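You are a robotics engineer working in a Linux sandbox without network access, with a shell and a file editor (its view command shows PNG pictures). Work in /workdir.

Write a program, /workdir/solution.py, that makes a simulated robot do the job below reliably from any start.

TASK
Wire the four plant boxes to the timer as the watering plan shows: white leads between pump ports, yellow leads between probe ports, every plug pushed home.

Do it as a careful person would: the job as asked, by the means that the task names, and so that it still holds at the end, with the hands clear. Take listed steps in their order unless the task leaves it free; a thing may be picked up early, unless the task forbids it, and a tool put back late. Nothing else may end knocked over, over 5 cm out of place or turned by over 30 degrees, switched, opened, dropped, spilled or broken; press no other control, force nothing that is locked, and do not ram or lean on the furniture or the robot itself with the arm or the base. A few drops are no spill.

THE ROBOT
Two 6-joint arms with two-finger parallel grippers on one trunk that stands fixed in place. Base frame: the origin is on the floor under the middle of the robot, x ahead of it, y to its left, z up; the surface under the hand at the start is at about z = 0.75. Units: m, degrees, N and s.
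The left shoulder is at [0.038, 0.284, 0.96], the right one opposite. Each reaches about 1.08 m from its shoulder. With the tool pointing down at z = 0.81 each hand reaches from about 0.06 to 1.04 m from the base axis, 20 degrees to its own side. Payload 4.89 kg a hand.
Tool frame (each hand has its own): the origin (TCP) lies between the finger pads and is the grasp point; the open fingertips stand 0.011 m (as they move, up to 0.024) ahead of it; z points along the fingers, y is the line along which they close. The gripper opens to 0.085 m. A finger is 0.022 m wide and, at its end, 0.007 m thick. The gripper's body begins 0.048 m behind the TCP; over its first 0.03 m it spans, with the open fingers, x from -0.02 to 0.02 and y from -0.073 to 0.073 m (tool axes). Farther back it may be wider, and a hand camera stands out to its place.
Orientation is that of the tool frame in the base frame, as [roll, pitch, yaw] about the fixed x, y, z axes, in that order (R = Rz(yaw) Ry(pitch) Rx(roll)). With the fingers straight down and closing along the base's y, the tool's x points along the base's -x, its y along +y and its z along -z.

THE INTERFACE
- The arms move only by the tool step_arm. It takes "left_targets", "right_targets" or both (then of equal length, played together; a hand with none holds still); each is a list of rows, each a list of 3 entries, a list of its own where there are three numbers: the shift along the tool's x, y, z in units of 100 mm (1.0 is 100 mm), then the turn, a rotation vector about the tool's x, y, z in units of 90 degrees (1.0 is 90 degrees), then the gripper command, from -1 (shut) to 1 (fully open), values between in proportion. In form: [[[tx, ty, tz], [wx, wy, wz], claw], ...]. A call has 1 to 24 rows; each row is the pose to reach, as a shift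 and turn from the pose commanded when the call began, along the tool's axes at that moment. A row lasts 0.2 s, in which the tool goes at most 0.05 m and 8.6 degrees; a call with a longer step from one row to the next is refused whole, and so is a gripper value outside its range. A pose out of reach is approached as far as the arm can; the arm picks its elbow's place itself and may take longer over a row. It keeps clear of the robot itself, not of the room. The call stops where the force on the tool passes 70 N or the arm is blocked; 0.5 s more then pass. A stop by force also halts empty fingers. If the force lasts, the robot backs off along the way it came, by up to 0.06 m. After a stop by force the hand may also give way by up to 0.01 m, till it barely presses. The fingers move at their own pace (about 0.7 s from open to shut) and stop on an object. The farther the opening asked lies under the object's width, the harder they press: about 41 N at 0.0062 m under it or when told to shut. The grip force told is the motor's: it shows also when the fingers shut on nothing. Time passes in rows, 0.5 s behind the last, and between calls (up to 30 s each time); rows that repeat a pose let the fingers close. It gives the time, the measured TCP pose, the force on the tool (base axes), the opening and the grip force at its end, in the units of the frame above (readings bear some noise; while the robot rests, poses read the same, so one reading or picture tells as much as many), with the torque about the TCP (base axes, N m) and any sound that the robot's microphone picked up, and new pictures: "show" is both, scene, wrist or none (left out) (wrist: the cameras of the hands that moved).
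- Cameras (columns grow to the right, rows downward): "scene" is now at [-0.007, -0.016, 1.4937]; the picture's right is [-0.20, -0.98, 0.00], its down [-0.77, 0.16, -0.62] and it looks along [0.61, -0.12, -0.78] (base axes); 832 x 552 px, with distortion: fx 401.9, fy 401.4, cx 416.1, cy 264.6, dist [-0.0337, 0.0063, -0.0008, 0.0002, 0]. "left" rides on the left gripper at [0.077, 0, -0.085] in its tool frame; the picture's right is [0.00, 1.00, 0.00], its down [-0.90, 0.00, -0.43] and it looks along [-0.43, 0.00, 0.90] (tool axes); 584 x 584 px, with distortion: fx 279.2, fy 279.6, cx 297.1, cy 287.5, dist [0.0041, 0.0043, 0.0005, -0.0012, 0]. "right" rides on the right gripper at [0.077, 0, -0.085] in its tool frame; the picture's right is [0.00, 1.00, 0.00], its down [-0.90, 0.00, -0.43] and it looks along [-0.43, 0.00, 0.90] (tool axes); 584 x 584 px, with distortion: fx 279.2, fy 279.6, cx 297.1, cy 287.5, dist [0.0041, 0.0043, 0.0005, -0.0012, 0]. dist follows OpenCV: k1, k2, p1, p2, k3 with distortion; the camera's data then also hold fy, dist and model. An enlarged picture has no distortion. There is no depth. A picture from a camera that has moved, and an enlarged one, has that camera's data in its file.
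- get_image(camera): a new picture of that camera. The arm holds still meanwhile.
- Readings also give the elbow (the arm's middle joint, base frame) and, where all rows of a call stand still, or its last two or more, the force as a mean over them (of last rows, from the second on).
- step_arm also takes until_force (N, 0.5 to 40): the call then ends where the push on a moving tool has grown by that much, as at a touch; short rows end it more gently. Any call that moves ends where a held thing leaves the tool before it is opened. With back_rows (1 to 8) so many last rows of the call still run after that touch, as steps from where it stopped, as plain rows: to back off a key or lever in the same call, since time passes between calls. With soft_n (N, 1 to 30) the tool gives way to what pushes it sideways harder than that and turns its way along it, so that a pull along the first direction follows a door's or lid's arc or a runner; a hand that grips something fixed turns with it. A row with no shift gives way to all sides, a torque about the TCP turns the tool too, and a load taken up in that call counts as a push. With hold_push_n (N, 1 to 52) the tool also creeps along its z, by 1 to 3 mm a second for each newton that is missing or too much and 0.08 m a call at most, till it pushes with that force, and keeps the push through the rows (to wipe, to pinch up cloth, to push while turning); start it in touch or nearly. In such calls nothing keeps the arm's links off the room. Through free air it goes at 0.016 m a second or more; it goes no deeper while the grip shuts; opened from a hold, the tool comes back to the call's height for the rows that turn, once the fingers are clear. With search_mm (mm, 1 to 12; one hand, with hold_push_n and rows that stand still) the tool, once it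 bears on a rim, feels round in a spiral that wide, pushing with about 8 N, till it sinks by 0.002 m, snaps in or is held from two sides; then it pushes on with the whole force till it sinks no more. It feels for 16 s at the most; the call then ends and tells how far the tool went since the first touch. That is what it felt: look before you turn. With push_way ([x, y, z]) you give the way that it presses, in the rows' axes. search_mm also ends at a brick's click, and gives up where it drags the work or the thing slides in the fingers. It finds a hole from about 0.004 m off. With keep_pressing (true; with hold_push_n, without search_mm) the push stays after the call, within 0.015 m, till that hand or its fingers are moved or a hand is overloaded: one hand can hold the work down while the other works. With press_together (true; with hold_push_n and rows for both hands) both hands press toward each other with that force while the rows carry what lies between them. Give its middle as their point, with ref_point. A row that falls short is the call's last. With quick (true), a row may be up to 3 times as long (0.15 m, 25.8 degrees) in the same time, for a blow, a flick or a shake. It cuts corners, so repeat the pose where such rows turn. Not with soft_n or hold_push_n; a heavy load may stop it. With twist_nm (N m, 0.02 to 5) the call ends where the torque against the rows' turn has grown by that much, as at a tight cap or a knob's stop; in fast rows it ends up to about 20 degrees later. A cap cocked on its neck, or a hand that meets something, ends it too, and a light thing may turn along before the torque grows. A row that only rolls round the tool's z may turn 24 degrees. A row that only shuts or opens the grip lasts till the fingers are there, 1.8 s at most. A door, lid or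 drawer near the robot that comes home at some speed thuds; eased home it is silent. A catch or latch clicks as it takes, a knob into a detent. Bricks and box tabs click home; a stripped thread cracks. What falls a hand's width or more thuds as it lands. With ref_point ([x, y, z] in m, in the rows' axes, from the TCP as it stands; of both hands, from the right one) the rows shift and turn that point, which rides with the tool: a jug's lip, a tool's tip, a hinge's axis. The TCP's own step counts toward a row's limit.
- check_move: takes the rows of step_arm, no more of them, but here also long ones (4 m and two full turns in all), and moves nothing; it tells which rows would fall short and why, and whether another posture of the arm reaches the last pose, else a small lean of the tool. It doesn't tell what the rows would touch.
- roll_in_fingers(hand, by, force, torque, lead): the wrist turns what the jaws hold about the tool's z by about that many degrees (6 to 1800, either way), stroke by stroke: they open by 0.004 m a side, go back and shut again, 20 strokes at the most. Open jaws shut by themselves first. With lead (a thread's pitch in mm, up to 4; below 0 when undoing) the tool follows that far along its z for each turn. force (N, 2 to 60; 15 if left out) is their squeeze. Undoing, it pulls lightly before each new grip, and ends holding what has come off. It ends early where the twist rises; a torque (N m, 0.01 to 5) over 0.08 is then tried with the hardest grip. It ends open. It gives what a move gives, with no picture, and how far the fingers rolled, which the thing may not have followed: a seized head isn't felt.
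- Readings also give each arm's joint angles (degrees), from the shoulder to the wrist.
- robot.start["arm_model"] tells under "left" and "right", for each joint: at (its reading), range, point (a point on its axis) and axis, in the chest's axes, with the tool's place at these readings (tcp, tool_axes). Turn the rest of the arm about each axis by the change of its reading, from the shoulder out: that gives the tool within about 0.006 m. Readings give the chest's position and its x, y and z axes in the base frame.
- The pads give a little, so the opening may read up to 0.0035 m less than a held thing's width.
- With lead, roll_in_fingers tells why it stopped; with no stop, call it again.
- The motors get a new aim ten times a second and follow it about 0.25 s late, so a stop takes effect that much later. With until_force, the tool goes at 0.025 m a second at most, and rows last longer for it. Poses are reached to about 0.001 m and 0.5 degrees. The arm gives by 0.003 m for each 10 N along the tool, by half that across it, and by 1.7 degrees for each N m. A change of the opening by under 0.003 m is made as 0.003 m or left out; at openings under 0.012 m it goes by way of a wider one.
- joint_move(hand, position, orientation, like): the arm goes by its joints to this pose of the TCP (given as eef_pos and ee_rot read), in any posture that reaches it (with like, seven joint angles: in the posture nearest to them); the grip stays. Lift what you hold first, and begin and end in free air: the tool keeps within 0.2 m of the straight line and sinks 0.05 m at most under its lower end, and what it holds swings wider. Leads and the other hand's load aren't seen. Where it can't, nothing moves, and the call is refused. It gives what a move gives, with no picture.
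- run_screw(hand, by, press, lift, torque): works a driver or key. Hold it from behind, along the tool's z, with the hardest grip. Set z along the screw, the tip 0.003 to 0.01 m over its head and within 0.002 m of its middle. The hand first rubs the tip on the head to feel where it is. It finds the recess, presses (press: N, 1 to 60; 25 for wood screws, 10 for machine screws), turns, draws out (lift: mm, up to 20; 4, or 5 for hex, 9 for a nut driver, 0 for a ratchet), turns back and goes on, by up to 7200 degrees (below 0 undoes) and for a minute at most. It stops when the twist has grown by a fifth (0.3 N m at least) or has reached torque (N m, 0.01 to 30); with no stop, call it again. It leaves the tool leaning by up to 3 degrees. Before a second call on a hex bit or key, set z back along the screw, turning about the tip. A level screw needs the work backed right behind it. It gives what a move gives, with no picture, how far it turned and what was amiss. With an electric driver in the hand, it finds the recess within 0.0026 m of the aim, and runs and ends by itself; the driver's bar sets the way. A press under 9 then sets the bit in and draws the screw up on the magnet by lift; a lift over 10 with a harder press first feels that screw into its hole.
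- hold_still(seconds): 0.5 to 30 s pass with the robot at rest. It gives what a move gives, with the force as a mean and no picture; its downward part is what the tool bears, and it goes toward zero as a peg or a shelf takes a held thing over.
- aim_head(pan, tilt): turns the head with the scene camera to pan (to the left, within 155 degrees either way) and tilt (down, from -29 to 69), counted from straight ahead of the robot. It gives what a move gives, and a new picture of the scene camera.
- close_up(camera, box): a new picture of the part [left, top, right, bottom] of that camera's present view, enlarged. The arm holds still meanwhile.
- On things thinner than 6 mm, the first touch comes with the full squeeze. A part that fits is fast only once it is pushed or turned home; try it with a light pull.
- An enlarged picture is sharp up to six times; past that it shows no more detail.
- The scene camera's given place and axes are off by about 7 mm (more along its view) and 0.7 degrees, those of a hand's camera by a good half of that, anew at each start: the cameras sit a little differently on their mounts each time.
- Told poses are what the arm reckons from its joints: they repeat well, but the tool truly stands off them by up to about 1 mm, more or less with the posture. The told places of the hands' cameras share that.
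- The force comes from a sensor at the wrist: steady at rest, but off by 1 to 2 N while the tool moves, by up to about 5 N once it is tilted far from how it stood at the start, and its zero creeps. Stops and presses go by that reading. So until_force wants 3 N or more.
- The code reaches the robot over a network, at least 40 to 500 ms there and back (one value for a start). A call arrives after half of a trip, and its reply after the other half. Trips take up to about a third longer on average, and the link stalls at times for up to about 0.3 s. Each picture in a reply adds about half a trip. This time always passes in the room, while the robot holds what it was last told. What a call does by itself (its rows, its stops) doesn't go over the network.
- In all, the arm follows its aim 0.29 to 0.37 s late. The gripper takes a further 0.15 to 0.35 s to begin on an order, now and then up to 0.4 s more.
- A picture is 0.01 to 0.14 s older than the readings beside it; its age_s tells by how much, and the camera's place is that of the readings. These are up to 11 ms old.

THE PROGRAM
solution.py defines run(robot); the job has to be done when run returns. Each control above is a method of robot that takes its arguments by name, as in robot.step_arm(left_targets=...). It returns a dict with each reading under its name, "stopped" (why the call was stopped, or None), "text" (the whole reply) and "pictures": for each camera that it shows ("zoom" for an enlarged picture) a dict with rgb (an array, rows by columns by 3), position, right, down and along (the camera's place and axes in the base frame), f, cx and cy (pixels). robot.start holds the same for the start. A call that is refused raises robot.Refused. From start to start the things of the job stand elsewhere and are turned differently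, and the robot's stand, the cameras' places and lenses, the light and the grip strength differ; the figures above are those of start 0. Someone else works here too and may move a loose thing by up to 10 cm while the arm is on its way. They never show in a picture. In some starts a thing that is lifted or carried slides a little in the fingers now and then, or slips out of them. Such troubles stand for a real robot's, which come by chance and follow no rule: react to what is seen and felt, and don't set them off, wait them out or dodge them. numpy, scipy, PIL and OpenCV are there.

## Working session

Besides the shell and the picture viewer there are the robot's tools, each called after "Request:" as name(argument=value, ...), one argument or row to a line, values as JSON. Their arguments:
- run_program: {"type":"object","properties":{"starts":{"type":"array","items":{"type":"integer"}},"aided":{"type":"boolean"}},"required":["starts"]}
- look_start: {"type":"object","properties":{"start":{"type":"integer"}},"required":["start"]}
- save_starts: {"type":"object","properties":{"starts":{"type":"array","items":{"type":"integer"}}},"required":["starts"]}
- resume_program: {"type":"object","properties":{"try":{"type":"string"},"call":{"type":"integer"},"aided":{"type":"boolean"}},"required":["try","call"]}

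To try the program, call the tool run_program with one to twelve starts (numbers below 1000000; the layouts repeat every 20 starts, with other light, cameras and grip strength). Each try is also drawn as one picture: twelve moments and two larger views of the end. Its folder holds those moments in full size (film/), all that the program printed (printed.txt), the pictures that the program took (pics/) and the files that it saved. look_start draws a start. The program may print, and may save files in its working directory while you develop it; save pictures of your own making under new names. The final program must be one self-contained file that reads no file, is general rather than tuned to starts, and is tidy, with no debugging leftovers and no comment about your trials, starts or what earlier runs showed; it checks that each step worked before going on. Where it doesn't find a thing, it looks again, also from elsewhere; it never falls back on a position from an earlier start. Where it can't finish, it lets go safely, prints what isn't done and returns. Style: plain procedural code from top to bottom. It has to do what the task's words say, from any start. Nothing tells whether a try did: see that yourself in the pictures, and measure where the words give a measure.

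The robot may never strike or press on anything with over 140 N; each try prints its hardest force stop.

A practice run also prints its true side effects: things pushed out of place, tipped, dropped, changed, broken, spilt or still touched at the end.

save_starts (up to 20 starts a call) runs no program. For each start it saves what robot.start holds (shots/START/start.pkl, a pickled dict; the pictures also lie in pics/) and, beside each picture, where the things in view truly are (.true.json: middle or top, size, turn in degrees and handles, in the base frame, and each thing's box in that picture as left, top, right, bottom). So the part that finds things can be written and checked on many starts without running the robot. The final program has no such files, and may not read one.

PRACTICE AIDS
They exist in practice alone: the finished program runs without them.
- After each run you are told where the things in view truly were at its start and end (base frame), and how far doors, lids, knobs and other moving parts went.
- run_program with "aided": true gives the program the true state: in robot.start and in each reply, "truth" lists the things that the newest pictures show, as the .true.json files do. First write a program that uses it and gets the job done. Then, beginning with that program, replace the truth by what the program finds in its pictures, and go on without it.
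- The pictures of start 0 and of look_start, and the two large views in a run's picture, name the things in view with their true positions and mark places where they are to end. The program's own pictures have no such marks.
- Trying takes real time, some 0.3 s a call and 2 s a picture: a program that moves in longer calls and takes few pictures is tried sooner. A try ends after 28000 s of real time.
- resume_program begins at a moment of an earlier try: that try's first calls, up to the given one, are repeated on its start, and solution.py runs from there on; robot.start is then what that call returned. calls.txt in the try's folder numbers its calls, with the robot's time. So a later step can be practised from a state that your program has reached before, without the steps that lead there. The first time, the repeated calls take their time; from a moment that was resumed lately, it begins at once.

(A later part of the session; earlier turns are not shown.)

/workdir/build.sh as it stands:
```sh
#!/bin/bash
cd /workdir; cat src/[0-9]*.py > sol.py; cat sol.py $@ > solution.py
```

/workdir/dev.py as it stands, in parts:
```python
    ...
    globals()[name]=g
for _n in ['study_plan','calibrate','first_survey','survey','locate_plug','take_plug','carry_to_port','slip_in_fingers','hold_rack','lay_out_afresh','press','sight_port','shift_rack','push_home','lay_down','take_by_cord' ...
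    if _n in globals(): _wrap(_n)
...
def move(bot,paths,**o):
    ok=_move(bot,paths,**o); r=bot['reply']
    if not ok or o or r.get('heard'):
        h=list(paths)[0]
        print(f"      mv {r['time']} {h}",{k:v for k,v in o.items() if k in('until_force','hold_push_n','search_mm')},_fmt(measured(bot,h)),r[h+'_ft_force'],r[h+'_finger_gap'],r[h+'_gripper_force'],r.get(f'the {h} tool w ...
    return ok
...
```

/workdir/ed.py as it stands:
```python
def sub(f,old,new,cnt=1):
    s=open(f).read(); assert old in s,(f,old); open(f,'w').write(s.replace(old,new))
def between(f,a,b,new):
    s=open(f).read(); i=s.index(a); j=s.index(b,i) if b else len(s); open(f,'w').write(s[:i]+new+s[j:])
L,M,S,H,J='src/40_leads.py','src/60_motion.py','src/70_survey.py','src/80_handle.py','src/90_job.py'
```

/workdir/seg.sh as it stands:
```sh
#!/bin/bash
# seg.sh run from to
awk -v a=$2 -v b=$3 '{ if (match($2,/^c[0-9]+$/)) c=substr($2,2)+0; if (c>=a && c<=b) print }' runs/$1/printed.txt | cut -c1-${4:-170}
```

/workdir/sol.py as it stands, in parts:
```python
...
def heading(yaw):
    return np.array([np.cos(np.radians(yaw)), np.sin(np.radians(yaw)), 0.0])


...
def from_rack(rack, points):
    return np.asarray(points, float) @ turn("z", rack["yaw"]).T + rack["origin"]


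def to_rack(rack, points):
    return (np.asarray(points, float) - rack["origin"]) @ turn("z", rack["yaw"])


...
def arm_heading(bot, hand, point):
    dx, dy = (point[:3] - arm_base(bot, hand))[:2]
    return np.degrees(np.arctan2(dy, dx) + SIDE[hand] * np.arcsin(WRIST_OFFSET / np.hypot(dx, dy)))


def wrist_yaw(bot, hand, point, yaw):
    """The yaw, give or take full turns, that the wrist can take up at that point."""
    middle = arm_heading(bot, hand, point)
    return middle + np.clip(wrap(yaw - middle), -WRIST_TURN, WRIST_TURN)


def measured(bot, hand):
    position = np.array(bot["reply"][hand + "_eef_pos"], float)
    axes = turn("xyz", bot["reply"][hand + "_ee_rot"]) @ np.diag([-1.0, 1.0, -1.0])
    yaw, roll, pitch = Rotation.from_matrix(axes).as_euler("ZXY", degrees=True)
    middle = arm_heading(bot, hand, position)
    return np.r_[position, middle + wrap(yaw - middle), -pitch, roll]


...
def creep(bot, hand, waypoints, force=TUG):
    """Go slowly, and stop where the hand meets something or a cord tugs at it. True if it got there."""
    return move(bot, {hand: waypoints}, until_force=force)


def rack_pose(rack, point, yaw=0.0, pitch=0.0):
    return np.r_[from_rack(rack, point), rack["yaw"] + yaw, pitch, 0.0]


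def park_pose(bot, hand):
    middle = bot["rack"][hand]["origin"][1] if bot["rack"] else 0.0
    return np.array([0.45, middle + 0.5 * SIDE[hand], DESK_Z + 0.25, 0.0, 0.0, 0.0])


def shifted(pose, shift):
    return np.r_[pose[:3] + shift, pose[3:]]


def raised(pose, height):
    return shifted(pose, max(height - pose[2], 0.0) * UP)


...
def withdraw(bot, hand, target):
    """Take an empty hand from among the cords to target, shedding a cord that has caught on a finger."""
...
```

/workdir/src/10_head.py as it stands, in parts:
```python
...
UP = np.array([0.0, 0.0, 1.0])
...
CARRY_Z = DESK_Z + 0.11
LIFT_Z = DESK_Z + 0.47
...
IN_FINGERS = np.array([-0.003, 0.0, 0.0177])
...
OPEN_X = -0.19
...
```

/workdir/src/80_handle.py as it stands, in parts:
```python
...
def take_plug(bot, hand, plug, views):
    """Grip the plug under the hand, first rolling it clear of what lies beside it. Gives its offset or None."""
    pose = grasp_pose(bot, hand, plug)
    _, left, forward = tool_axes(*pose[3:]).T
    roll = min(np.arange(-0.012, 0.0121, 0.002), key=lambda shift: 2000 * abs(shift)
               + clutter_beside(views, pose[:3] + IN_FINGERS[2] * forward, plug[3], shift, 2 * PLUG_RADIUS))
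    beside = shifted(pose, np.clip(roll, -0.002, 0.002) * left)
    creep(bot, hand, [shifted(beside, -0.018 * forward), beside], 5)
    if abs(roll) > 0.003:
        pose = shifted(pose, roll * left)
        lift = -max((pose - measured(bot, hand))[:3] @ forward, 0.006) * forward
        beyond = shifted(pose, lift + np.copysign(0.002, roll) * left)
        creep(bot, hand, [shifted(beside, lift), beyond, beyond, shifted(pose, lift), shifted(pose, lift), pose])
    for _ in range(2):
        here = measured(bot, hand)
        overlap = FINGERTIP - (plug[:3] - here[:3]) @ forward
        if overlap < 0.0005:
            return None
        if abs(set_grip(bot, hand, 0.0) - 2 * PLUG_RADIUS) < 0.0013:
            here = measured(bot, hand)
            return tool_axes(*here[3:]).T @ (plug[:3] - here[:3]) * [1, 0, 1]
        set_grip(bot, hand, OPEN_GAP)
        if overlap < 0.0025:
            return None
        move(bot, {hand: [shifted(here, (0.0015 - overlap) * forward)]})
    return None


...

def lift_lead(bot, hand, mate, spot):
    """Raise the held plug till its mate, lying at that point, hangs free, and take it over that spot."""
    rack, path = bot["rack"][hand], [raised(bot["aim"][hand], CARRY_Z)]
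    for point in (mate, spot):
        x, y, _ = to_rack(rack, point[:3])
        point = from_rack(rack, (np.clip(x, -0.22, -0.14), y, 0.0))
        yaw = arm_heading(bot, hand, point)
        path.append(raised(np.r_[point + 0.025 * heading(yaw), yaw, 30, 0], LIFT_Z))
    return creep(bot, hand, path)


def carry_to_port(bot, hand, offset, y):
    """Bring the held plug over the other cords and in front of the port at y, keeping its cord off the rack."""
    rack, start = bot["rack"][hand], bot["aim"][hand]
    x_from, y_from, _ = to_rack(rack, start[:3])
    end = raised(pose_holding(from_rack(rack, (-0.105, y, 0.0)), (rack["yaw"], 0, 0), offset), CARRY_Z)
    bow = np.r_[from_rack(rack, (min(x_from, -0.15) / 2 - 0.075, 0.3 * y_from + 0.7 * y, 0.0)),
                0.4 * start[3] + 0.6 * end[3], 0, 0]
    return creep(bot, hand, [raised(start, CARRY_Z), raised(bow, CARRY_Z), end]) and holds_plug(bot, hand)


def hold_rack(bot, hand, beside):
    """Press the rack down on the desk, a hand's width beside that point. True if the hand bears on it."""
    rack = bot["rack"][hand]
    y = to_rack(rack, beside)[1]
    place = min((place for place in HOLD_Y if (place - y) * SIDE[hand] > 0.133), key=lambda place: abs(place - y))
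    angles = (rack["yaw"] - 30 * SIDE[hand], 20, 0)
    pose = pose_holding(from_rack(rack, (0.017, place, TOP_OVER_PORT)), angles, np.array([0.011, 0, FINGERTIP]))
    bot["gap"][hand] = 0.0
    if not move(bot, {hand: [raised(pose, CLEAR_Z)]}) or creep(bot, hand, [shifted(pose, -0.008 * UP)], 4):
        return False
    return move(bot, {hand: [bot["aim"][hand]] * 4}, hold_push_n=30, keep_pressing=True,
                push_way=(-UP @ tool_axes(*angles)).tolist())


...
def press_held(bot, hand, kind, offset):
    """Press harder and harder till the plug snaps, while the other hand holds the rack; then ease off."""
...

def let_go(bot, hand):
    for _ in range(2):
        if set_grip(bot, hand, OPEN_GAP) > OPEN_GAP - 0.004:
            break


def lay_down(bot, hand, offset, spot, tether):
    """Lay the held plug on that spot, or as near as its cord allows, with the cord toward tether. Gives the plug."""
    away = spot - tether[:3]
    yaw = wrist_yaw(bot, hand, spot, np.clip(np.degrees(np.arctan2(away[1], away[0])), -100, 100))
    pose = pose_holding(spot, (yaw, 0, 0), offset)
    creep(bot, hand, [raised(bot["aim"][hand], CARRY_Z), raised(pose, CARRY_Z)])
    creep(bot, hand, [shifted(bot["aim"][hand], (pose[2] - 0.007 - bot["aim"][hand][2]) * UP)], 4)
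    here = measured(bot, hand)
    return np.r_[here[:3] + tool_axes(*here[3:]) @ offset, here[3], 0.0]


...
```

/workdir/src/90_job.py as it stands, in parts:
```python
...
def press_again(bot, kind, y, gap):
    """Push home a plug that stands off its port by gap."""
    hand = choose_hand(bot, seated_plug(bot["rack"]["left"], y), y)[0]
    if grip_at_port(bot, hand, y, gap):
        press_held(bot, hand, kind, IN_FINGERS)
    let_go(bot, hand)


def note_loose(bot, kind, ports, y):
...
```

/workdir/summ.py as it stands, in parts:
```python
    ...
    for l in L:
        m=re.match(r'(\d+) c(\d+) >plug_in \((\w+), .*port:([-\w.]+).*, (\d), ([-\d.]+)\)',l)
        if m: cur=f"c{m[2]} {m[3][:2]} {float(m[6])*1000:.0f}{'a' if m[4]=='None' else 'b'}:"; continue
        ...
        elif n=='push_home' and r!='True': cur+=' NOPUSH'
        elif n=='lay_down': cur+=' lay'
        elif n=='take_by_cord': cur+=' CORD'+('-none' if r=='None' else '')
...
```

```bash
cd /workdir && python3 - <<'E'
from ed import *
between(H,'def lift_lead','def carry_to_port','''def lift_lead(bot, hand, mate, spot):
    """Raise the held plug till its mate hangs free, and take that over the spot. True if nothing tugged."""
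    rack, start = bot["rack"][hand], bot["aim"][hand]
    x, y, _ = to_rack(rack, (start[:3] + mate[:3]) / 2)
    middle = from_rack(rack, (np.clip(x, OPEN_X, -0.14), y, 0.0))
    path = [raised(start, CARRY_Z), raised(np.r_[middle, wrist_yaw(bot, hand, middle, start[3]), 0, 0], LIFT_Z - 0.14)]
    for point in (middle, spot):
        yaw = arm_heading(bot, hand, point)
        path.append(raised(np.r_[point + 0.025 * heading(yaw), yaw, 30, 0], LIFT_Z))
    return creep(bot, hand, path)


''')
sub(J,'''    let_go(bot, hand)
    if y in bot["seated"]:
        lead.update(plugs=lead["plugs"][1:], port=y)
        bot["leads"][kind] = [lead for lead in bot["leads"][kind] if lead["plugs"]]
    return y in bot["seated"]
''','''    let_go(bot, hand)
    if y not in bot["seated"]:
        withdraw(bot, hand, park_pose(bot, hand))
        return False
    withdraw(bot, hand, rack_pose(bot["rack"][hand], (-0.08, y, 0.2)))
    lead.update(plugs=lead["plugs"][1:], port=y)
    bot["leads"][kind] = [lead for lead in bot["leads"][kind] if lead["plugs"]]
    return True
''')
sub(J,'''        press_held(bot, hand, kind, IN_FINGERS)
    let_go(bot, hand)
''','''        press_held(bot, hand, kind, IN_FINGERS)
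    let_go(bot, hand)
    withdraw(bot, hand, park_pose(bot, hand))
''')
sub('dev.py',"'slip_in_fingers','hold_rack','lay_out_afresh'","'lift_lead','free_spot','hold_rack','unplug'")
sub('summ.py',r'''(\d), ([-\d.]+)\)',l)''',r'''(\()([-\d.]+), [-\d.]+\)\)',l)''')
sub('summ.py',"        elif n=='lay_down'","        elif n=='lift_lead': cur+=' lift' if r=='True' else ' NOLIFT'\n        elif n=='unplug': cur+=' UNPLUG'+r[:4]\n        elif n=='lay_down'")
E
cat second.py; cat lim.py
```

```text
import sys,re,collections
D=collections.defaultdict(list)
for R in sys.argv[1:]:
    L=open(R+'/printed.txt').read().split('\n'); seen=set()
    for l in L:
        if l.startswith('     leads'):
            for port,pl in eval(l[11:].replace('np.float64','')):
                if port is not None and port not in seen:
                    seen.add(port); D[port].append(R.split('start')[-1]+':%d,%d,%d'%pl[0])
for p,v in D.items(): print(p,' '.join(v))
_B['limit']=150
```

```bash
cd /workdir && echo "_B['limit']=640" > lim.py && ./build.sh dev.py lim.py && python3 -c "import solution"
```

```text
(no output)
```

Request:
run_program(
  starts=[52,37,40,51,54,45],
  aided=true,
)

```text
start 52: the program ran to its end; ended at 642 s after 177 calls; force stops 0; side effects: wt pump lead b is still touched; picture: runs/018_start52/film.png
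truly, at the start (base frame, m): white pump lead middle [0.594, 0.207, 0.758]; white pump plug middle [0.575, 0.091, 0.761], turned 180.0 degrees; white pump plug middle [0.613, 0.091, 0.761], turned 180.0 degrees; white pump lead middle [0.646, 0.172, 0.758]; white pump plug middle [0.627, 0.288, 0.761], turned 0.0 degrees; white pump plug middle [0.665, 0.288, 0.761], turned 0.0 degrees; white pump lead middle [0.698, 0.207, 0.758]; white pump plug middle [0.679, 0.091, 0.761], turned 180.0 degrees; white pump plug middle [0.717, 0.091, 0.761], turned 180.0 degrees; white pump lead middle [0.75, 0.172, 0.758]; white pump plug middle [0.731, 0.288, 0.761], turned 0.0 degrees; white pump plug middle [0.769, 0.288, 0.761], turned 0.0 degrees; yellow probe lead middle [0.59, -0.393, 0.758]; yellow probe plug middle [0.562, -0.276, 0.761], turned 4.0 degrees; yellow probe plug middle [0.6, -0.274, 0.761], turned 4.0 degrees; yellow probe lead middle [0.639, -0.354, 0.758]
truly, at the end (base frame, m): white pump lead middle [0.73, -0.18, 0.776]; white pump plug middle [0.807, -0.046, 0.786], turned -89.0 degrees; white pump plug middle [0.792, -0.317, 0.786], turned -90.0 degrees; white pump lead middle [0.647, 0.172, 0.758]; white pump plug middle [0.627, 0.288, 0.761], turned 0.0 degrees; white pump plug middle [0.665, 0.288, 0.761], turned 0.0 degrees; white pump lead middle [0.713, -0.113, 0.767]; white pump plug middle [0.807, -0.242, 0.786], turned -91.0 degrees; white pump plug middle [0.806, 0.014, 0.786], turned -88.0 degrees; white pump lead middle [0.75, 0.172, 0.758]; white pump plug middle [0.731, 0.288, 0.761], turned 0.0 degrees; white pump plug middle [0.769, 0.288, 0.761], turned 0.0 degrees; yellow probe lead middle [0.735, 0.001, 0.775]; yellow probe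 plug middle [0.809, -0.135, 0.786], turned -91.0 degrees; yellow probe plug middle [0.809, 0.137, 0.786], turned -90.0 degrees; yellow probe lead middle [0.64, -0.354, 0.758]

start 37: the program ran to its end; ended at 641 s after 198 calls; force stops 0; side effects: wt pump lead b is still touched; picture: runs/018_start37/film.png
truly, at the start (base frame, m): white pump lead middle [0.491, 0.317, 0.758]; white pump plug middle [0.465, 0.202, 0.761], turned 177.0 degrees; white pump plug middle [0.503, 0.2, 0.761], turned 177.0 degrees; white pump lead middle [0.541, 0.279, 0.758]; white pump plug middle [0.528, 0.397, 0.761], turned -3.0 degrees; white pump plug middle [0.566, 0.394, 0.761], turned -3.0 degrees; white pump lead middle [0.595, 0.311, 0.758]; white pump plug middle [0.569, 0.197, 0.761], turned 177.0 degrees; white pump plug middle [0.607, 0.195, 0.761], turned 177.0 degrees; white pump lead middle [0.644, 0.274, 0.758]; white pump plug middle [0.632, 0.391, 0.761], turned -3.0 degrees; white pump plug middle [0.67, 0.389, 0.761], turned -3.0 degrees; yellow probe lead middle [0.494, -0.288, 0.758]; yellow probe plug middle [0.475, -0.169, 0.761], turned 0.0 degrees; yellow probe plug middle [0.513, -0.169, 0.761], turned 0.0 degrees; yellow probe lead middle [0.546, -0.253, 0.758]
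truly, at the end (base frame, m): white pump lead middle [0.634, -0.081, 0.776]; white pump plug middle [0.707, 0.054, 0.786], turned -89.0 degrees; white pump plug middle [0.701, -0.218, 0.786], turned -90.0 degrees; white pump lead middle [0.541, 0.279, 0.758]; white pump plug middle [0.528, 0.397, 0.761], turned -3.0 degrees; white pump plug middle [0.566, 0.395, 0.761], turned -3.0 degrees; white pump lead middle [0.614, -0.012, 0.767]; white pump plug middle [0.707, -0.142, 0.786], turned -91.0 degrees; white pump plug middle [0.707, 0.114, 0.786], turned -89.0 degrees; white pump lead middle [0.644, 0.274, 0.757]; white pump plug middle [0.632, 0.391, 0.761], turned -3.0 degrees; white pump plug middle [0.67, 0.389, 0.761], turned -3.0 degrees; yellow probe lead middle [0.636, 0.101, 0.775]; yellow probe plug middle [0.709, -0.035, 0.786], turned -91.0 degrees; yellow probe plug middle [0.709, 0.236, 0.786], turned -89.0 degrees; yellow probe lead middle [0.546, -0.253, 0.758]

start 40: the program ran to its end; ended at 646 s after 194 calls; force stops 1, the hardest at 70 N; side effects: none; picture: runs/018_start40/film.png
truly, at the start (base frame, m): white pump lead middle [0.444, 0.157, 0.758]; white pump plug middle [0.425, 0.041, 0.761], turned 180.0 degrees; white pump plug middle [0.463, 0.041, 0.761], turned 180.0 degrees; white pump lead middle [0.496, 0.122, 0.758]; white pump plug middle [0.477, 0.239, 0.761], turned 0.0 degrees; white pump plug middle [0.515, 0.239, 0.761], turned 0.0 degrees; white pump lead middle [0.548, 0.157, 0.758]; white pump plug middle [0.529, 0.041, 0.761], turned 180.0 degrees; white pump plug middle [0.567, 0.041, 0.761], turned 180.0 degrees; white pump lead middle [0.6, 0.122, 0.758]; white pump plug middle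 [0.581, 0.238, 0.761], turned 0.0 degrees; white pump plug middle [0.619, 0.238, 0.761], turned 0.0 degrees; yellow probe lead middle [0.444, -0.438, 0.758]; yellow probe plug middle [0.425, -0.319, 0.761], turned 0.0 degrees; yellow probe plug middle [0.463, -0.319, 0.761], turned 0.0 degrees; yellow probe lead middle [0.496, -0.403, 0.758]
truly, at the end (base frame, m): white pump lead middle [0.524, -0.086, 0.763]; white pump plug middle [0.657, -0.095, 0.786], turned -90.0 degrees; white pump plug middle [0.477, -0.207, 0.756], turned 162.0 degrees; white pump lead middle [0.497, 0.122, 0.758]; white pump plug middle [0.477, 0.238, 0.761], turned 0.0 degrees; white pump plug middle [0.515, 0.239, 0.761], turned 0.0 degrees; white pump lead middle [0.563, -0.163, 0.768]; white pump plug middle [0.657, -0.292, 0.786], turned -91.0 degrees; white pump plug middle [0.657, -0.036, 0.786], turned -89.0 degrees; white pump lead middle [0.6, 0.122, 0.758]; white pump plug middle [0.581, 0.238, 0.761], turned 0.0 degrees; white pump plug middle [0.619, 0.239, 0.761], turned 0.0 degrees; yellow probe lead middle [0.586, -0.049, 0.775]; yellow probe plug middle [0.659, -0.185, 0.786], turned -91.0 degrees; yellow probe plug middle [0.659, 0.087, 0.786], turned -89.0 degrees; yellow probe lead middle [0.496, -0.403, 0.758]

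start 51: the program ran to its end; ended at 653 s after 198 calls; force stops 0; side effects: wt pump lead b is still touched; picture: runs/018_start51/film.png
truly, at the start (base frame, m): white pump lead middle [0.542, 0.353, 0.758]; white pump plug middle [0.517, 0.238, 0.761], turned 177.0 degrees; white pump plug middle [0.555, 0.237, 0.761], turned 177.0 degrees; white pump lead middle [0.592, 0.316, 0.758]; white pump plug middle [0.578, 0.433, 0.761], turned -3.0 degrees; white pump plug middle [0.616, 0.431, 0.761], turned -3.0 degrees; white pump lead middle [0.646, 0.349, 0.758]; white pump plug middle [0.621, 0.234, 0.761], turned 177.0 degrees; white pump plug middle [0.659, 0.232, 0.761], turned 177.0 degrees; white pump lead middle [0.696, 0.311, 0.758]; white pump plug middle [0.682, 0.428, 0.761], turned -3.0 degrees; white pump plug middle [0.72, 0.427, 0.761], turned -3.0 degrees; yellow probe lead middle [0.544, -0.238, 0.758]; yellow probe plug middle [0.525, -0.119, 0.761], turned 0.0 degrees; yellow probe plug middle [0.563, -0.119, 0.761], turned 0.0 degrees; yellow probe lead middle [0.596, -0.203, 0.758]
truly, at the end (base frame, m): white pump lead middle [0.621, 0.132, 0.782]; white pump plug middle [0.757, 0.104, 0.786], turned -89.0 degrees; white pump plug middle [0.549, 0.07, 0.841], turned 169.0 degrees; white pump lead middle [0.592, 0.316, 0.758]; white pump plug middle [0.578, 0.433, 0.761], turned -3.0 degrees; white pump plug middle [0.616, 0.431, 0.761], turned -3.0 degrees; white pump lead middle [0.664, 0.037, 0.768]; white pump plug middle [0.757, -0.092, 0.786], turned -91.0 degrees; white pump plug middle [0.757, 0.164, 0.786], turned -89.0 degrees; white pump lead middle [0.696, 0.311, 0.757]; white pump plug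 middle [0.682, 0.428, 0.761], turned -3.0 degrees; white pump plug middle [0.72, 0.427, 0.761], turned -3.0 degrees; yellow probe lead middle [0.685, 0.151, 0.776]; yellow probe plug middle [0.759, 0.015, 0.786], turned -91.0 degrees; yellow probe plug middle [0.759, 0.286, 0.786], turned -89.0 degrees; yellow probe lead middle [0.596, -0.203, 0.758]

start 54: the program ran to its end; ended at 651 s after 188 calls; force stops 0; side effects: wt pump lead b is still touched; picture: runs/018_start54/film.png
truly, at the start (base frame, m): white pump lead middle [0.498, 0.201, 0.758]; white pump plug middle [0.479, 0.084, 0.761], turned -180.0 degrees; white pump plug middle [0.517, 0.085, 0.761], turned -180.0 degrees; white pump lead middle [0.549, 0.166, 0.758]; white pump plug middle [0.53, 0.282, 0.761], turned 0.0 degrees; white pump plug middle [0.568, 0.282, 0.761], turned 0.0 degrees; white pump lead middle [0.602, 0.201, 0.758]; white pump plug middle [0.583, 0.085, 0.761], turned -180.0 degrees; white pump plug middle [0.621, 0.085, 0.761], turned -180.0 degrees; white pump lead middle [0.653, 0.166, 0.758]; white pump plug middle [0.634, 0.282, 0.761], turned 0.0 degrees; white pump plug middle [0.672, 0.282, 0.761], turned 0.0 degrees; yellow probe lead middle [0.487, -0.397, 0.758]; yellow probe plug middle [0.461, -0.28, 0.761], turned 3.0 degrees; yellow probe plug middle [0.499, -0.278, 0.761], turned 3.0 degrees; yellow probe lead middle [0.536, -0.359, 0.758]
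truly, at the end (base frame, m): white pump lead middle [0.596, -0.175, 0.801]; white pump plug middle [0.707, -0.045, 0.786], turned -90.0 degrees; white pump plug middle [0.614, -0.316, 0.841], turned -91.0 degrees; white pump lead middle [0.55, 0.166, 0.758]; white pump plug middle [0.53, 0.282, 0.761], turned 0.0 degrees; white pump plug middle [0.568, 0.282, 0.761], turned 0.0 degrees; white pump lead middle [0.613, -0.113, 0.768]; white pump plug middle [0.707, -0.242, 0.786], turned -91.0 degrees; white pump plug middle [0.707, 0.014, 0.786], turned -88.0 degrees; white pump lead middle [0.653, 0.166, 0.757]; white pump plug middle [0.634, 0.282, 0.761], turned 0.0 degrees; white pump plug middle [0.672, 0.282, 0.761], turned 0.0 degrees; yellow probe lead middle [0.635, 0.001, 0.775]; yellow probe plug middle [0.709, -0.135, 0.786], turned -91.0 degrees; yellow probe plug middle [0.709, 0.136, 0.786], turned -89.0 degrees; yellow probe lead middle [0.536, -0.359, 0.758]

start 45: the program ran to its end; ended at 642 s after 199 calls; force stops 0; side effects: none; picture: runs/018_start45/film.png
truly, at the start (base frame, m): white pump lead middle [0.441, 0.37, 0.758]; white pump plug middle [0.411, 0.256, 0.761], turned 175.0 degrees; white pump plug middle [0.449, 0.253, 0.761], turned 175.0 degrees; white pump lead middle [0.489, 0.331, 0.758]; white pump plug middle [0.48, 0.448, 0.761], turned -5.0 degrees; white pump plug middle [0.518, 0.445, 0.761], turned -5.0 degrees; white pump lead middle [0.544, 0.361, 0.758]; white pump plug middle [0.515, 0.247, 0.761], turned 175.0 degrees; white pump plug middle [0.553, 0.244, 0.761], turned 175.0 degrees; white pump lead middle [0.593, 0.322, 0.758]; white pump plug middle [0.584, 0.439, 0.761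], turned -5.0 degrees; white pump plug middle [0.622, 0.436, 0.761], turned -5.0 degrees; yellow probe lead middle [0.442, -0.244, 0.758]; yellow probe plug middle [0.418, -0.126, 0.761], turned 2.0 degrees; yellow probe plug middle [0.456, -0.125, 0.761], turned 2.0 degrees; yellow probe lead middle [0.492, -0.207, 0.758]
truly, at the end (base frame, m): white pump lead middle [0.58, -0.032, 0.776]; white pump plug middle [0.657, 0.104, 0.786], turned -89.0 degrees; white pump plug middle [0.657, -0.167, 0.786], turned -90.0 degrees; white pump lead middle [0.489, 0.331, 0.758]; white pump plug middle [0.48, 0.448, 0.761], turned -5.0 degrees; white pump plug middle [0.518, 0.445, 0.761], turned -5.0 degrees; white pump lead middle [0.563, 0.038, 0.768]; white pump plug middle [0.657, -0.092, 0.786], turned -91.0 degrees; white pump plug middle [0.657, 0.164, 0.786], turned -89.0 degrees; white pump lead middle [0.593, 0.321, 0.758]; white pump plug middle [0.584, 0.439, 0.761], turned -5.0 degrees; white pump plug middle [0.622, 0.436, 0.761], turned -5.0 degrees; yellow probe lead middle [0.585, 0.151, 0.773]; yellow probe plug middle [0.659, 0.015, 0.786], turned -91.0 degrees; yellow probe plug middle [0.659, 0.286, 0.786], turned -89.0 degrees; yellow probe lead middle [0.493, -0.207, 0.758]
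```

```bash
cd /workdir && python3 summ.py runs/018_* && python3 second.py runs/018_*
```

```text
== runs/018_start37
c21 pr -105a: R 19.1 lift ok | c44 pr 152b: L 18.5 hold ok | c67 pu 105a: L 18.4 lift ok | c90 pu -152b: R 18.3 hold ok | c113 pr -45a: R 18.5 lift ok | c136 pr 227b: L 18.8 hold ok | c159 pu 45a: L 18.3 lift ok | 
LIMIT | 
rack now {origin:[0.7112 0.0348 0.7860],yaw:2.0000,boxes:(POTHOS, LILY, PILEA, FERN)}
== runs/018_start40
c21 pr -105a: R 18.9 lift hold ok | c50 pr 152b: L 18.3 hold ok | c73 pu 105a: R 19.0 lift hold ok | c105 pu -152b: R 18.9 ok | c122 pr -45a: R 18.2 lift ok | c145 pr 227b: L 18.9 hold ok | c168 pu 45a: R 18.3 lift ok | 
LIMIT | 
rack now {origin:[1.0523 0.2363 0.7860],yaw:-20.0000,boxes:(POTHOS, PILEA, FERN, LILY)}
== runs/018_start45
c21 pr -105a: R 21.8 lift ok | c44 pr 152b: L 18.1 ok | c61 pu 105a: L 17.8 lift ok | c84 pu -152b: R 18.5 ok | c101 pr -45a: L 18.0 lift ok | c127 pr 227b: L 18.3 hold ok | c150 pu 45a: L 19.0 lift ok | c173 pu -227b: R 18.0 hold ok | 
LIMIT | 
rack now {origin:[0.7000 0.0940 0.7860],yaw:0.0000,boxes:(FERN, LILY, PILEA, POTHOS)}
== runs/018_start51
c21 pr -105a: R 21.7 lift hold NECK ok | c56 pr 152b: L 18.2 hold ok | c79 pu 105a: L 18.0 lift ok | c102 pu -152b: R 18.4 ok | c119 pr -45a: L 17.8 lift ok | c142 pr 227b: L 18.4 ok | c159 pu 45a: L 18.5 lift ok | 
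LIMIT | 
rack now {origin:[0.7749 0.0721 0.7860],yaw:-4.0000,boxes:(FERN, LILY, PILEA, POTHOS)}
== runs/018_start52
c21 pr -105a: R 21.4 lift ok | c44 pr 152b: L 18.0 ok | c61 pu 105a: L 18.1 lift ok | c84 pu -152b: R 18.1 ok | c101 pr -45a: R 18.0 lift ok | c124 pr 227b: L 18.1 ok | c141 pu 45a: R 18.0 lift ok | 
LIMIT | 
rack now {origin:[0.8189 -0.0695 0.7860],yaw:2.0000,boxes:(FERN, LILY, PILEA, POTHOS)}
== runs/018_start54
c21 pr -105a: R 17.3 lift ok | c44 pr 152b: L 18.4 ok | c61 pu 105a: L 18.3 lift ok | c84 pu -152b: R 18.1 ok | c101 pr -45a: R 17.6 lift ok | c124 pr 227b: L 18.7 hold ok | c147 pu 45a: R 17.8 lift hold ok | 
LIMIT | 
rack now {origin:[0.7440 -0.0860 0.7860],yaw:0.0000,boxes:(FERN, LILY, PILEA, POTHOS)}
-0.105 37:-212,50,82 40:-213,52,82 45:-211,51,79 51:-212,42,81 52:-214,52,81 54:-214,43,81
0.105 37:-212,-51,-81 40:-211,-68,-83 45:-213,-54,-83 51:-209,-55,-84 52:-210,-52,-82 54:-206,-55,-83
-0.045 37:-204,54,113 40:-199,53,110 45:-206,75,113 51:-193,63,106 52:-197,54,110 54:-195,48,110
0.045 37:-197,-52,-111 40:-193,-64,-108 45:-198,-56,-113 51:-197,-55,-113 52:-200,-68,-111 54:-206,-69,-112
```

```bash
cd /workdir && grep -n -i "70\|force on\|blocked" runs/018_start40/calls.txt | grep -v step_arm$ | head; grep "      mv" runs/018_start40/printed.txt | grep -v "touch\|sank\|snap" | grep -E "[a-z]{3} [a-z]{3}" | grep -E "the |passes" | cut -c1-260; echo; ./seg.sh 018_start40 73 104 400 | grep -v "^     q\|sight_port\|withdraw\|leads" | cut -c1-220
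```

```text
145:145 470.3 s close_up
170:170 544.6 s close_up
      mv 180.3 right {'until_force': 4} [0.6894 -0.1393 0.8356 29.6 20.1 -0.0939] [1.1, -1.6, -0.1] 0.0016 1.5   the force on the tool passed its limit at 70 N (the readings are from after the stop)

202 c73  first_survey pump -> None
202 c73 >plug_in (pump, {plugs:([0.5681 0.0405 0.7607 -90.0 0.0000], [0.5299 0.0407 0.7607 -90.0 0.0000]),seen:(True, True),port:None}, (0.1050, -0.1520))
      mv 218.2 right {'until_force': 6} [0.5676 0.0439 0.8130 -90.3 -0.1000 -0.1000] [0.1, -0.5, 0.5] 0.02 0.1   
     TRUE [0.567, 0.041, 0.761] 180.0 90 vs [0.5675 0.0409 0.7607 -90.1 -0.0000]
218 c83  locate_plug right -> ([0.5675 0.0410 0.7606 -90.1 -0.0053], ({..}, {..}))
      mv 221.2 right {'until_force': 5} [0.5661 0.0446 0.7827 -90.3 -0.2000 -0.1000] [-0.5, -1.4, 2.1] 0.02 0.1   touch
      mv 223.5 right {'until_force': 6} [0.5569 0.0436 0.7793 -89.8 0.3000 0.3000] [0.0, 0.6, 3.3] 0.02 0.1   
225 c86  take_plug right -> [-0.0024 0.0000 0.0190]
225 c86  free_spot  -> [0.4808 -0.2286 0.7607]
      mv 256.3 right {'until_force': 6} [0.5063 -0.2238 1.2 8.0 29.9 -0.2601] [1.7, -1.1, -0.5] 0.0116 40.7   
256 c88  lift_lead right -> True
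      mv 275.8 right {'until_force': 6} [0.5632 -0.0351 0.8597 0.2000 -0.1000 0.0000] [0.3, -1.7, 0.0] 0.0116 41.0   
276 c89  carry_to_port right -> True
      mv 281.4 right {'until_force': 12} [0.6398 -0.0349 0.8038 0.2000 -0.1000 0.0000] [-0.2, -1.0, 0.6] 0.0116 41.3   
      mv 290.4 right {'hold_push_n': 19.96, 'search_mm': 5} [0.6504 -0.0353 0.8049 0.1014 -0.8000 -0.1000] [-0.4, -2.1, 0.4] 0.0116 41.0 [0.0038, -0.0001, 0.0002]  it sank and bears again, or is held from two sides
290 c91  press right -> 0.0048
      mv 296.9 left {'until_force': 4} [0.6892 0.1015 0.8354 -30.2 20.1 0.0939] [1.0, -1.1, 1.4] 0.0 30.9   touch
      mv 298.6 left {'hold_push_n': 30} [0.6891 0.1016 0.8354 -30.3 20.5 0.0937] [-4.7, 1.0, 29.4] 0.0 31.6   
299 c94  hold_rack left -> True
      mv 300.4 right {'hold_push_n': 25} [0.6547 -0.0352 0.8051 0.2089 -1.7 -0.2999] [-25.3, -4.1, 3.7] 0.0116 40.6  HEARD snap 
300 c95  press right -> 0.0008
      mv 302.3 right {'hold_push_n': 2} [0.6545 -0.0352 0.8048 0.2000 -0.9000 -0.0000] [-1.8, 0.5, -1.9] 0.0116 41.2   
302 c96  press right -> 0.0007
304 c97  push_home right -> True
      mv 313.9 right {'until_force': 6} [0.5906 -0.0351 0.9855 -0.3005 0.1000 -0.3000] [0.1, -0.9, 0.0] 0.0204 0.1   
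314 c99  plug_in pump -> True
```

```bash
cd /workdir && ./seg.sh 018_start40 58 70 400 | grep -v "^     q\|sight_port\|withdraw\|leads" | cut -c1-240; sed -n 60,68p runs/018_start40/calls.txt; grep -h -B1 "hold_push_n': 30}" runs/018_*/printed.txt | cut -c1-170; echo; ./seg.sh 018_start51 28 52 400 | grep -v "^     q\|sight_port\|withdraw\|leads" | cut -c1-200
```

```text
154 c59  take_plug left -> [-0.0031 -0.0000 0.0183]
      mv 164.5 left {'until_force': 6} [0.5622 0.0117 0.8594 0.4010 -0.3000 -0.2000] [0.3, -0.9, -0.2] 0.012 40.6   
164 c60  carry_to_port left -> True
      mv 170.0 left {'until_force': 12} [0.6353 0.0118 0.8037 0.4007 -0.2000 -0.2000] [-0.2, -0.1, 0.5] 0.012 40.4   
      mv 173.9 left {'hold_push_n': 17.704, 'search_mm': 5} [0.6508 0.0113 0.8049 0.3017 -1.0000 -0.1000] [-0.2, -1.4, -0.5] 0.012 40.5 [0.0091, -0.0003, 0.0011]  it sank and bears again, or is held from two sides
174 c62  press left -> 0.0035
      mv 180.3 right {'until_force': 4} [0.6894 -0.1393 0.8356 29.6 20.1 -0.0939] [1.1, -1.6, -0.1] 0.0016 1.5   the force on the tool passed its limit at 70 N (the readings are from after the stop)
      mv 182.0 right {'hold_push_n': 30} [0.6893 -0.1393 0.8355 29.6 20.5 0.0000] [-5.0, -3.0, 30.2] 0.0 0.1   
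182 c65  hold_rack right -> True
      mv 183.9 left {'hold_push_n': 25} [0.6547 0.0111 0.8052 0.2969 -1.8 0.1000] [-22.1, 1.7, 4.8] 0.012 40.8  HEARD snap 
184 c66  press left -> -0.0001
      mv 185.8 left {'hold_push_n': 2} [0.6545 0.0111 0.8050 0.4019 -1.1000 -0.1000] [-2.5, 0.3, -1.5] 0.012 40.8   
186 c67  press left -> -0.0001
187 c68  push_home left -> True
      mv 197.9 left {'until_force': 6} [0.5915 0.0114 0.9858 -0.0997 0.1000 0.2000] [0.2, -1.0, -0.3] 0.02 0.0   
198 c70  plug_in probe -> True
60 164.5 s step_arm
61 170.0 s step_arm
62 173.9 s step_arm
63 177.6 s step_arm
64 180.3 s step_arm
65 182.0 s step_arm
66 183.9 s step_arm
67 185.8 s step_arm
68 187.1 s step_arm
      mv 164.1 right {'until_force': 4} [0.7383 0.0110 0.8346 30.1 19.9 -0.0940] [0.4, -1.6, -0.7] 0.0 20.3   touch
      mv 165.6 right {'hold_push_n': 30} [0.7382 0.0108 0.8346 30.0 20.7 -0.0935] [-4.8, -4.9, 29.3] 0.0 20.5   
--
      mv 322.7 left {'until_force': 4} [0.7378 0.0086 0.8347 -30.1 20.1 0.0000] [0.5, -0.8, 0.5] 0.0 20.2   touch
      mv 324.2 left {'hold_push_n': 30} [0.7376 0.0087 0.8347 -30.1 20.5 0.0000] [-6.0, 3.1, 29.3] 0.0 18.7   
--
      mv 479.5 right {'until_force': 4} [0.7377 0.0667 0.8347 30.2 20.0 0.0000] [0.9, -1.1, -0.5] 0.0 23.8   touch
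      mv 481.0 right {'hold_push_n': 30} [0.7375 0.0665 0.8347 30.2 20.5 0.0000] [-4.5, -4.9, 29.1] 0.0 19.3   
--
      mv 115.2 left {'until_force': 4} [0.6886 -0.0863 0.8354 -30.0 20.0 -0.0000] [0.8, -1.4, 1.7] 0.0 33.3   touch
      mv 116.9 left {'hold_push_n': 30} [0.6884 -0.0862 0.8354 -30.0 20.5 0.0000] [-5.6, 3.8, 29.5] 0.0 32.4   
--
      mv 180.3 right {'until_force': 4} [0.6894 -0.1393 0.8356 29.6 20.1 -0.0939] [1.1, -1.6, -0.1] 0.0016 1.5   the force on the tool passed its limit at 70 N (the readi
      mv 182.0 right {'hold_push_n': 30} [0.6893 -0.1393 0.8355 29.6 20.5 0.0000] [-5.0, -3.0, 30.2] 0.0 0.1   
--
      mv 296.9 left {'until_force': 4} [0.6892 0.1015 0.8354 -30.2 20.1 0.0939] [1.0, -1.1, 1.4] 0.0 30.9   touch
      mv 298.6 left {'hold_push_n': 30} [0.6891 0.1016 0.8354 -30.3 20.5 0.0937] [-4.7, 1.0, 29.4] 0.0 31.6   
--
      mv 516.9 right {'until_force': 4} [0.6908 -0.0845 0.8353 30.0 19.9 0.0000] [2.1, -1.7, 0.8] 0.0 30.2   touch
      mv 518.6 right {'hold_push_n': 30} [0.6905 -0.0846 0.8353 30.0 20.6 0.0000] [-3.6, -4.3, 30.6] 0.0 30.8   
--
      mv 449.6 right {'until_force': 4} [0.6877 0.1150 0.8348 29.9 19.8 0.0000] [-0.6, -0.1, 1.8] 0.0 24.0   touch
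      mv 451.1 right {'hold_push_n': 30} [0.6879 0.1151 0.8348 30.0 20.5 -0.0937] [-6.9, -5.6, 29.5] 0.0 24.0   
--
      mv 617.5 left {'until_force': 4} [0.6883 0.0040 0.8353 -30.2 19.9 -0.0940] [1.3, -0.1, 0.8] 0.0 24.0   touch
      mv 619.0 left {'hold_push_n': 30} [0.6881 0.0040 0.8353 -30.2 20.4 0.0000] [-4.8, 3.2, 28.9] 0.0 24.1   
--
      mv 110.4 left {'until_force': 4} [0.7885 0.1146 0.8357 -30.2 20.0 0.0000] [2.0, -1.0, 1.3] 0.0 23.0   touch
      mv 111.9 left {'hold_push_n': 30} [0.7883 0.1146 0.8357 -30.2 20.3 0.0000] [-7.5, 0.9, 30.5] 0.0 17.7   
--
      mv 186.5 right {'until_force': 4} [0.7883 0.0612 0.8348 29.9 19.9 -0.1881] [-0.7, 0.4, 1.1] 0.0 22.6   touch
      mv 188.0 right {'hold_push_n': 30} [0.7881 0.0612 0.8348 29.9 20.5 -0.1873] [-6.4, -3.1, 28.8] 0.0 22.2   
--
      mv 472.9 right {'until_force': 4} [0.7395 -0.0352 0.8353 30.0 19.7 -0.0941] [-0.8, -0.5, 1.5] 0.0 22.6   touch
      mv 474.6 right {'hold_push_n': 30} [0.7394 -0.0352 0.8353 30.0 20.2 -0.0938] [-7.0, -3.5, 30.0] 0.0 22.5   
--
      mv 598.9 left {'until_force': 4} [0.7386 0.1513 0.8362 -30.2 20.1 0.1878] [0.8, 1.0, 1.1] 0.0 19.9   touch
      mv 600.6 left {'hold_push_n': 30} [0.7386 0.1514 0.8362 -30.3 20.2 0.0938] [-5.3, 2.4, 29.4] 0.0 20.3   

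35 c31  locate_plug right -> ([0.6661 -0.1210 0.7606 89.9 1.1137], ({..}, {..}))
      mv 37.5 right {'until_force': 5} [0.6644 -0.1241 0.7826 89.7 0.8000 0.1000] [-1.6, 0.6, 2.8] 0.02 0.0   touch
      mv 40.0 right {'until_force': 6} [0.6549 -0.1242 0.7820 90.2 1.3 0.0000] [-0.2, 0.3, 0.9] 0.0204 0.1   touch
41 c34  take_plug right -> [-0.0029 -0.0000 0.0217]
41 c34  free_spot  -> [0.5799 0.1416 0.7614]
      mv 71.5 right {'until_force': 6} [0.5988 0.1559 1.2 37.1 30.0 -0.1732] [-1.2, 0.6, -0.3] 0.012 27.6   
72 c36  lift_lead right -> True
      mv 91.1 right {'until_force': 6} [0.6607 -0.0458 0.8603 -0.1000 0.0000 0.1000] [-0.1, 0.5, 0.8] 0.012 27.9   
91 c37  carry_to_port right -> True
      mv 96.4 right {'until_force': 12} [0.7337 -0.0453 0.8066 -0.1000 -0.0000 0.0000] [0.1, 0.3, 1.4] 0.012 28.2   
      mv 103.5 right {'hold_push_n': 19.96, 'search_mm': 5} [0.7489 -0.0451 0.8081 -0.0983 -1.0000 -0.1000] [-2.2, 0.3, 0.8] 0.012 27.8 [0.0056, 0.0, 0.0003]  it sank and bears again, or is held from 
104 c39  press right -> 0.0044
      mv 110.4 left {'until_force': 4} [0.7885 0.1146 0.8357 -30.2 20.0 0.0000] [2.0, -1.0, 1.3] 0.0 23.0   touch
      mv 111.9 left {'hold_push_n': 30} [0.7883 0.1146 0.8357 -30.2 20.3 0.0000] [-7.5, 0.9, 30.5] 0.0 17.7   
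112 c42  hold_rack left -> True
      mv 113.6 right {'hold_push_n': 25} [0.7502 -0.0446 0.8083 -0.0885 -2.2 -0.2998] [-24.3, -2.1, 3.7] 0.012 27.9   
114 c43  press right -> 0.0036
      mv 115.3 right {'hold_push_n': 2} [0.7499 -0.0447 0.8078 -0.0958 -1.2 -0.2000] [-2.7, 0.2, -0.1] 0.012 28.3   
115 c44  press right -> 0.0035
120 c47  grip_neck right -> [-0.0259 -0.0000 0.0217]
      mv 121.5 right {'hold_push_n': 32} [0.7293 -0.0441 0.8069 -0.0864 -2.6 -0.2997] [-30.2, -1.6, 4.9] 0.0085 28.4   
122 c48  press right -> 0.0017
      mv 123.3 right {'hold_push_n': 39} [0.7335 -0.0444 0.8074 -0.0798 -2.9 -0.3995] [-36.0, -3.1, 6.9] 0.0085 27.7  HEARD snap 
123 c49  press right -> -0.0024
      mv 125.0 right {'hold_push_n': 2} [0.7328 -0.0446 0.8068 0.0021 -1.2 -0.1000] [-3.8, 1.4, 0.7] 0.0085 28.0   
125 c50  press right -> -0.0024
127 c51  push_home right -> True
      mv 137.8 right {'until_force': 6} [0.6898 -0.0451 0.9852 0.0000 -0.2000 0.0000] [-0.3, 0.7, 0.6] 0.02 0.0   
```

```bash
cd /workdir && python3 - <<'E'
from ed import *
sub(M,'''def rack_pose(''','''def feel_down(bot, hand, pose, above, below):
    """Creep to just above a pose, then feel downward very gently. True if the hand has met something."""
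    heights = np.linspace(above, -below, int((above + below) / 0.0015) + 2)
    return not creep(bot, hand, [shifted(pose, height * UP) for height in heights], 4)


def rack_pose(''')
sub(H,'''or creep(bot, hand, [shifted(pose, -0.008 * UP)], 4):
        return False''','''or not feel_down(bot, hand, pose, 0.004, 0.006):
        return False''')
sub(H,'''    creep(bot, hand, [shifted(bot["aim"][hand], (pose[2] - 0.007 - bot["aim"][hand][2]) * UP)], 4)
''','''    feel_down(bot, hand, shifted(bot["aim"][hand], (pose[2] - bot["aim"][hand][2]) * UP), 0.01, 0.007)
''')
sub(H,'''    creep(bot, hand, [shifted(pose, -0.008 * UP)], 4)
    move(bot, {hand: [shifted(bot["aim"][hand], -0.0015 * UP)]})''','''    feel_down(bot, hand, pose, 0.01, 0.008)
    move(bot, {hand: [shifted(bot["aim"][hand], -0.001 * UP)]})''')
between(H,'''    beside = shifted(pose, np.clip(roll''','''    for _ in range(2):
        here = measured(bot, hand)
        overlap''','''    beside = shifted(pose, np.clip(roll, -0.002, 0.002) * left)
    heights = (0.018, 0.012, 0.009, 0.006) + ((0.003, 0.0) if abs(roll) < 0.003 else ())
    met = not creep(bot, hand, [shifted(beside, -height * forward) for height in heights], 5)
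    if abs(roll) > 0.003:
        pose = shifted(pose, roll * left)
        lift = -((pose - measured(bot, hand))[:3] @ forward + 0.001 * met) * forward
        beyond = shifted(pose, lift + np.copysign(0.002, roll) * left)
        creep(bot, hand, [shifted(beside, lift), beyond, beyond] + [shifted(pose, part * lift) for part in (1, 1, 0.5, 0)])
''')
E
sed -n 48,78p src/80_handle.py; ./build.sh dev.py; python3 -c "import solution"; rm -rf src_019; cp -r src src_019
```

```text
def take_plug(bot, hand, plug, views):
    """Grip the plug under the hand, first rolling it clear of what lies beside it. Gives its offset or None."""
    pose = grasp_pose(bot, hand, plug)
    _, left, forward = tool_axes(*pose[3:]).T
    roll = min(np.arange(-0.012, 0.0121, 0.002), key=lambda shift: 2000 * abs(shift)
               + clutter_beside(views, pose[:3] + IN_FINGERS[2] * forward, plug[3], shift, 2 * PLUG_RADIUS))
    beside = shifted(pose, np.clip(roll, -0.002, 0.002) * left)
    heights = (0.018, 0.012, 0.009, 0.006) + ((0.003, 0.0) if abs(roll) < 0.003 else ())
    met = not creep(bot, hand, [shifted(beside, -height * forward) for height in heights], 5)
    if abs(roll) > 0.003:
        pose = shifted(pose, roll * left)
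        lift = -((pose - measured(bot, hand))[:3] @ forward + 0.001 * met) * forward
        beyond = shifted(pose, lift + np.copysign(0.002, roll) * left)
        creep(bot, hand, [shifted(beside, lift), beyond, beyond] + [shifted(pose, part * lift) for part in (1, 1, 0.5, 0)])
    for _ in range(2):
        here = measured(bot, hand)
        overlap = FINGERTIP - (plug[:3] - here[:3]) @ forward
        if overlap < 0.0005:
            return None
        if abs(set_grip(bot, hand, 0.0) - 2 * PLUG_RADIUS) < 0.0013:
            here = measured(bot, hand)
            return tool_axes(*here[3:]).T @ (plug[:3] - here[:3]) * [1, 0, 1]
        set_grip(bot, hand, OPEN_GAP)
        if overlap < 0.0025:
            return None
        move(bot, {hand: [shifted(here, (0.0015 - overlap) * forward)]})
    return None


def holds_plug(bot, hand):
```

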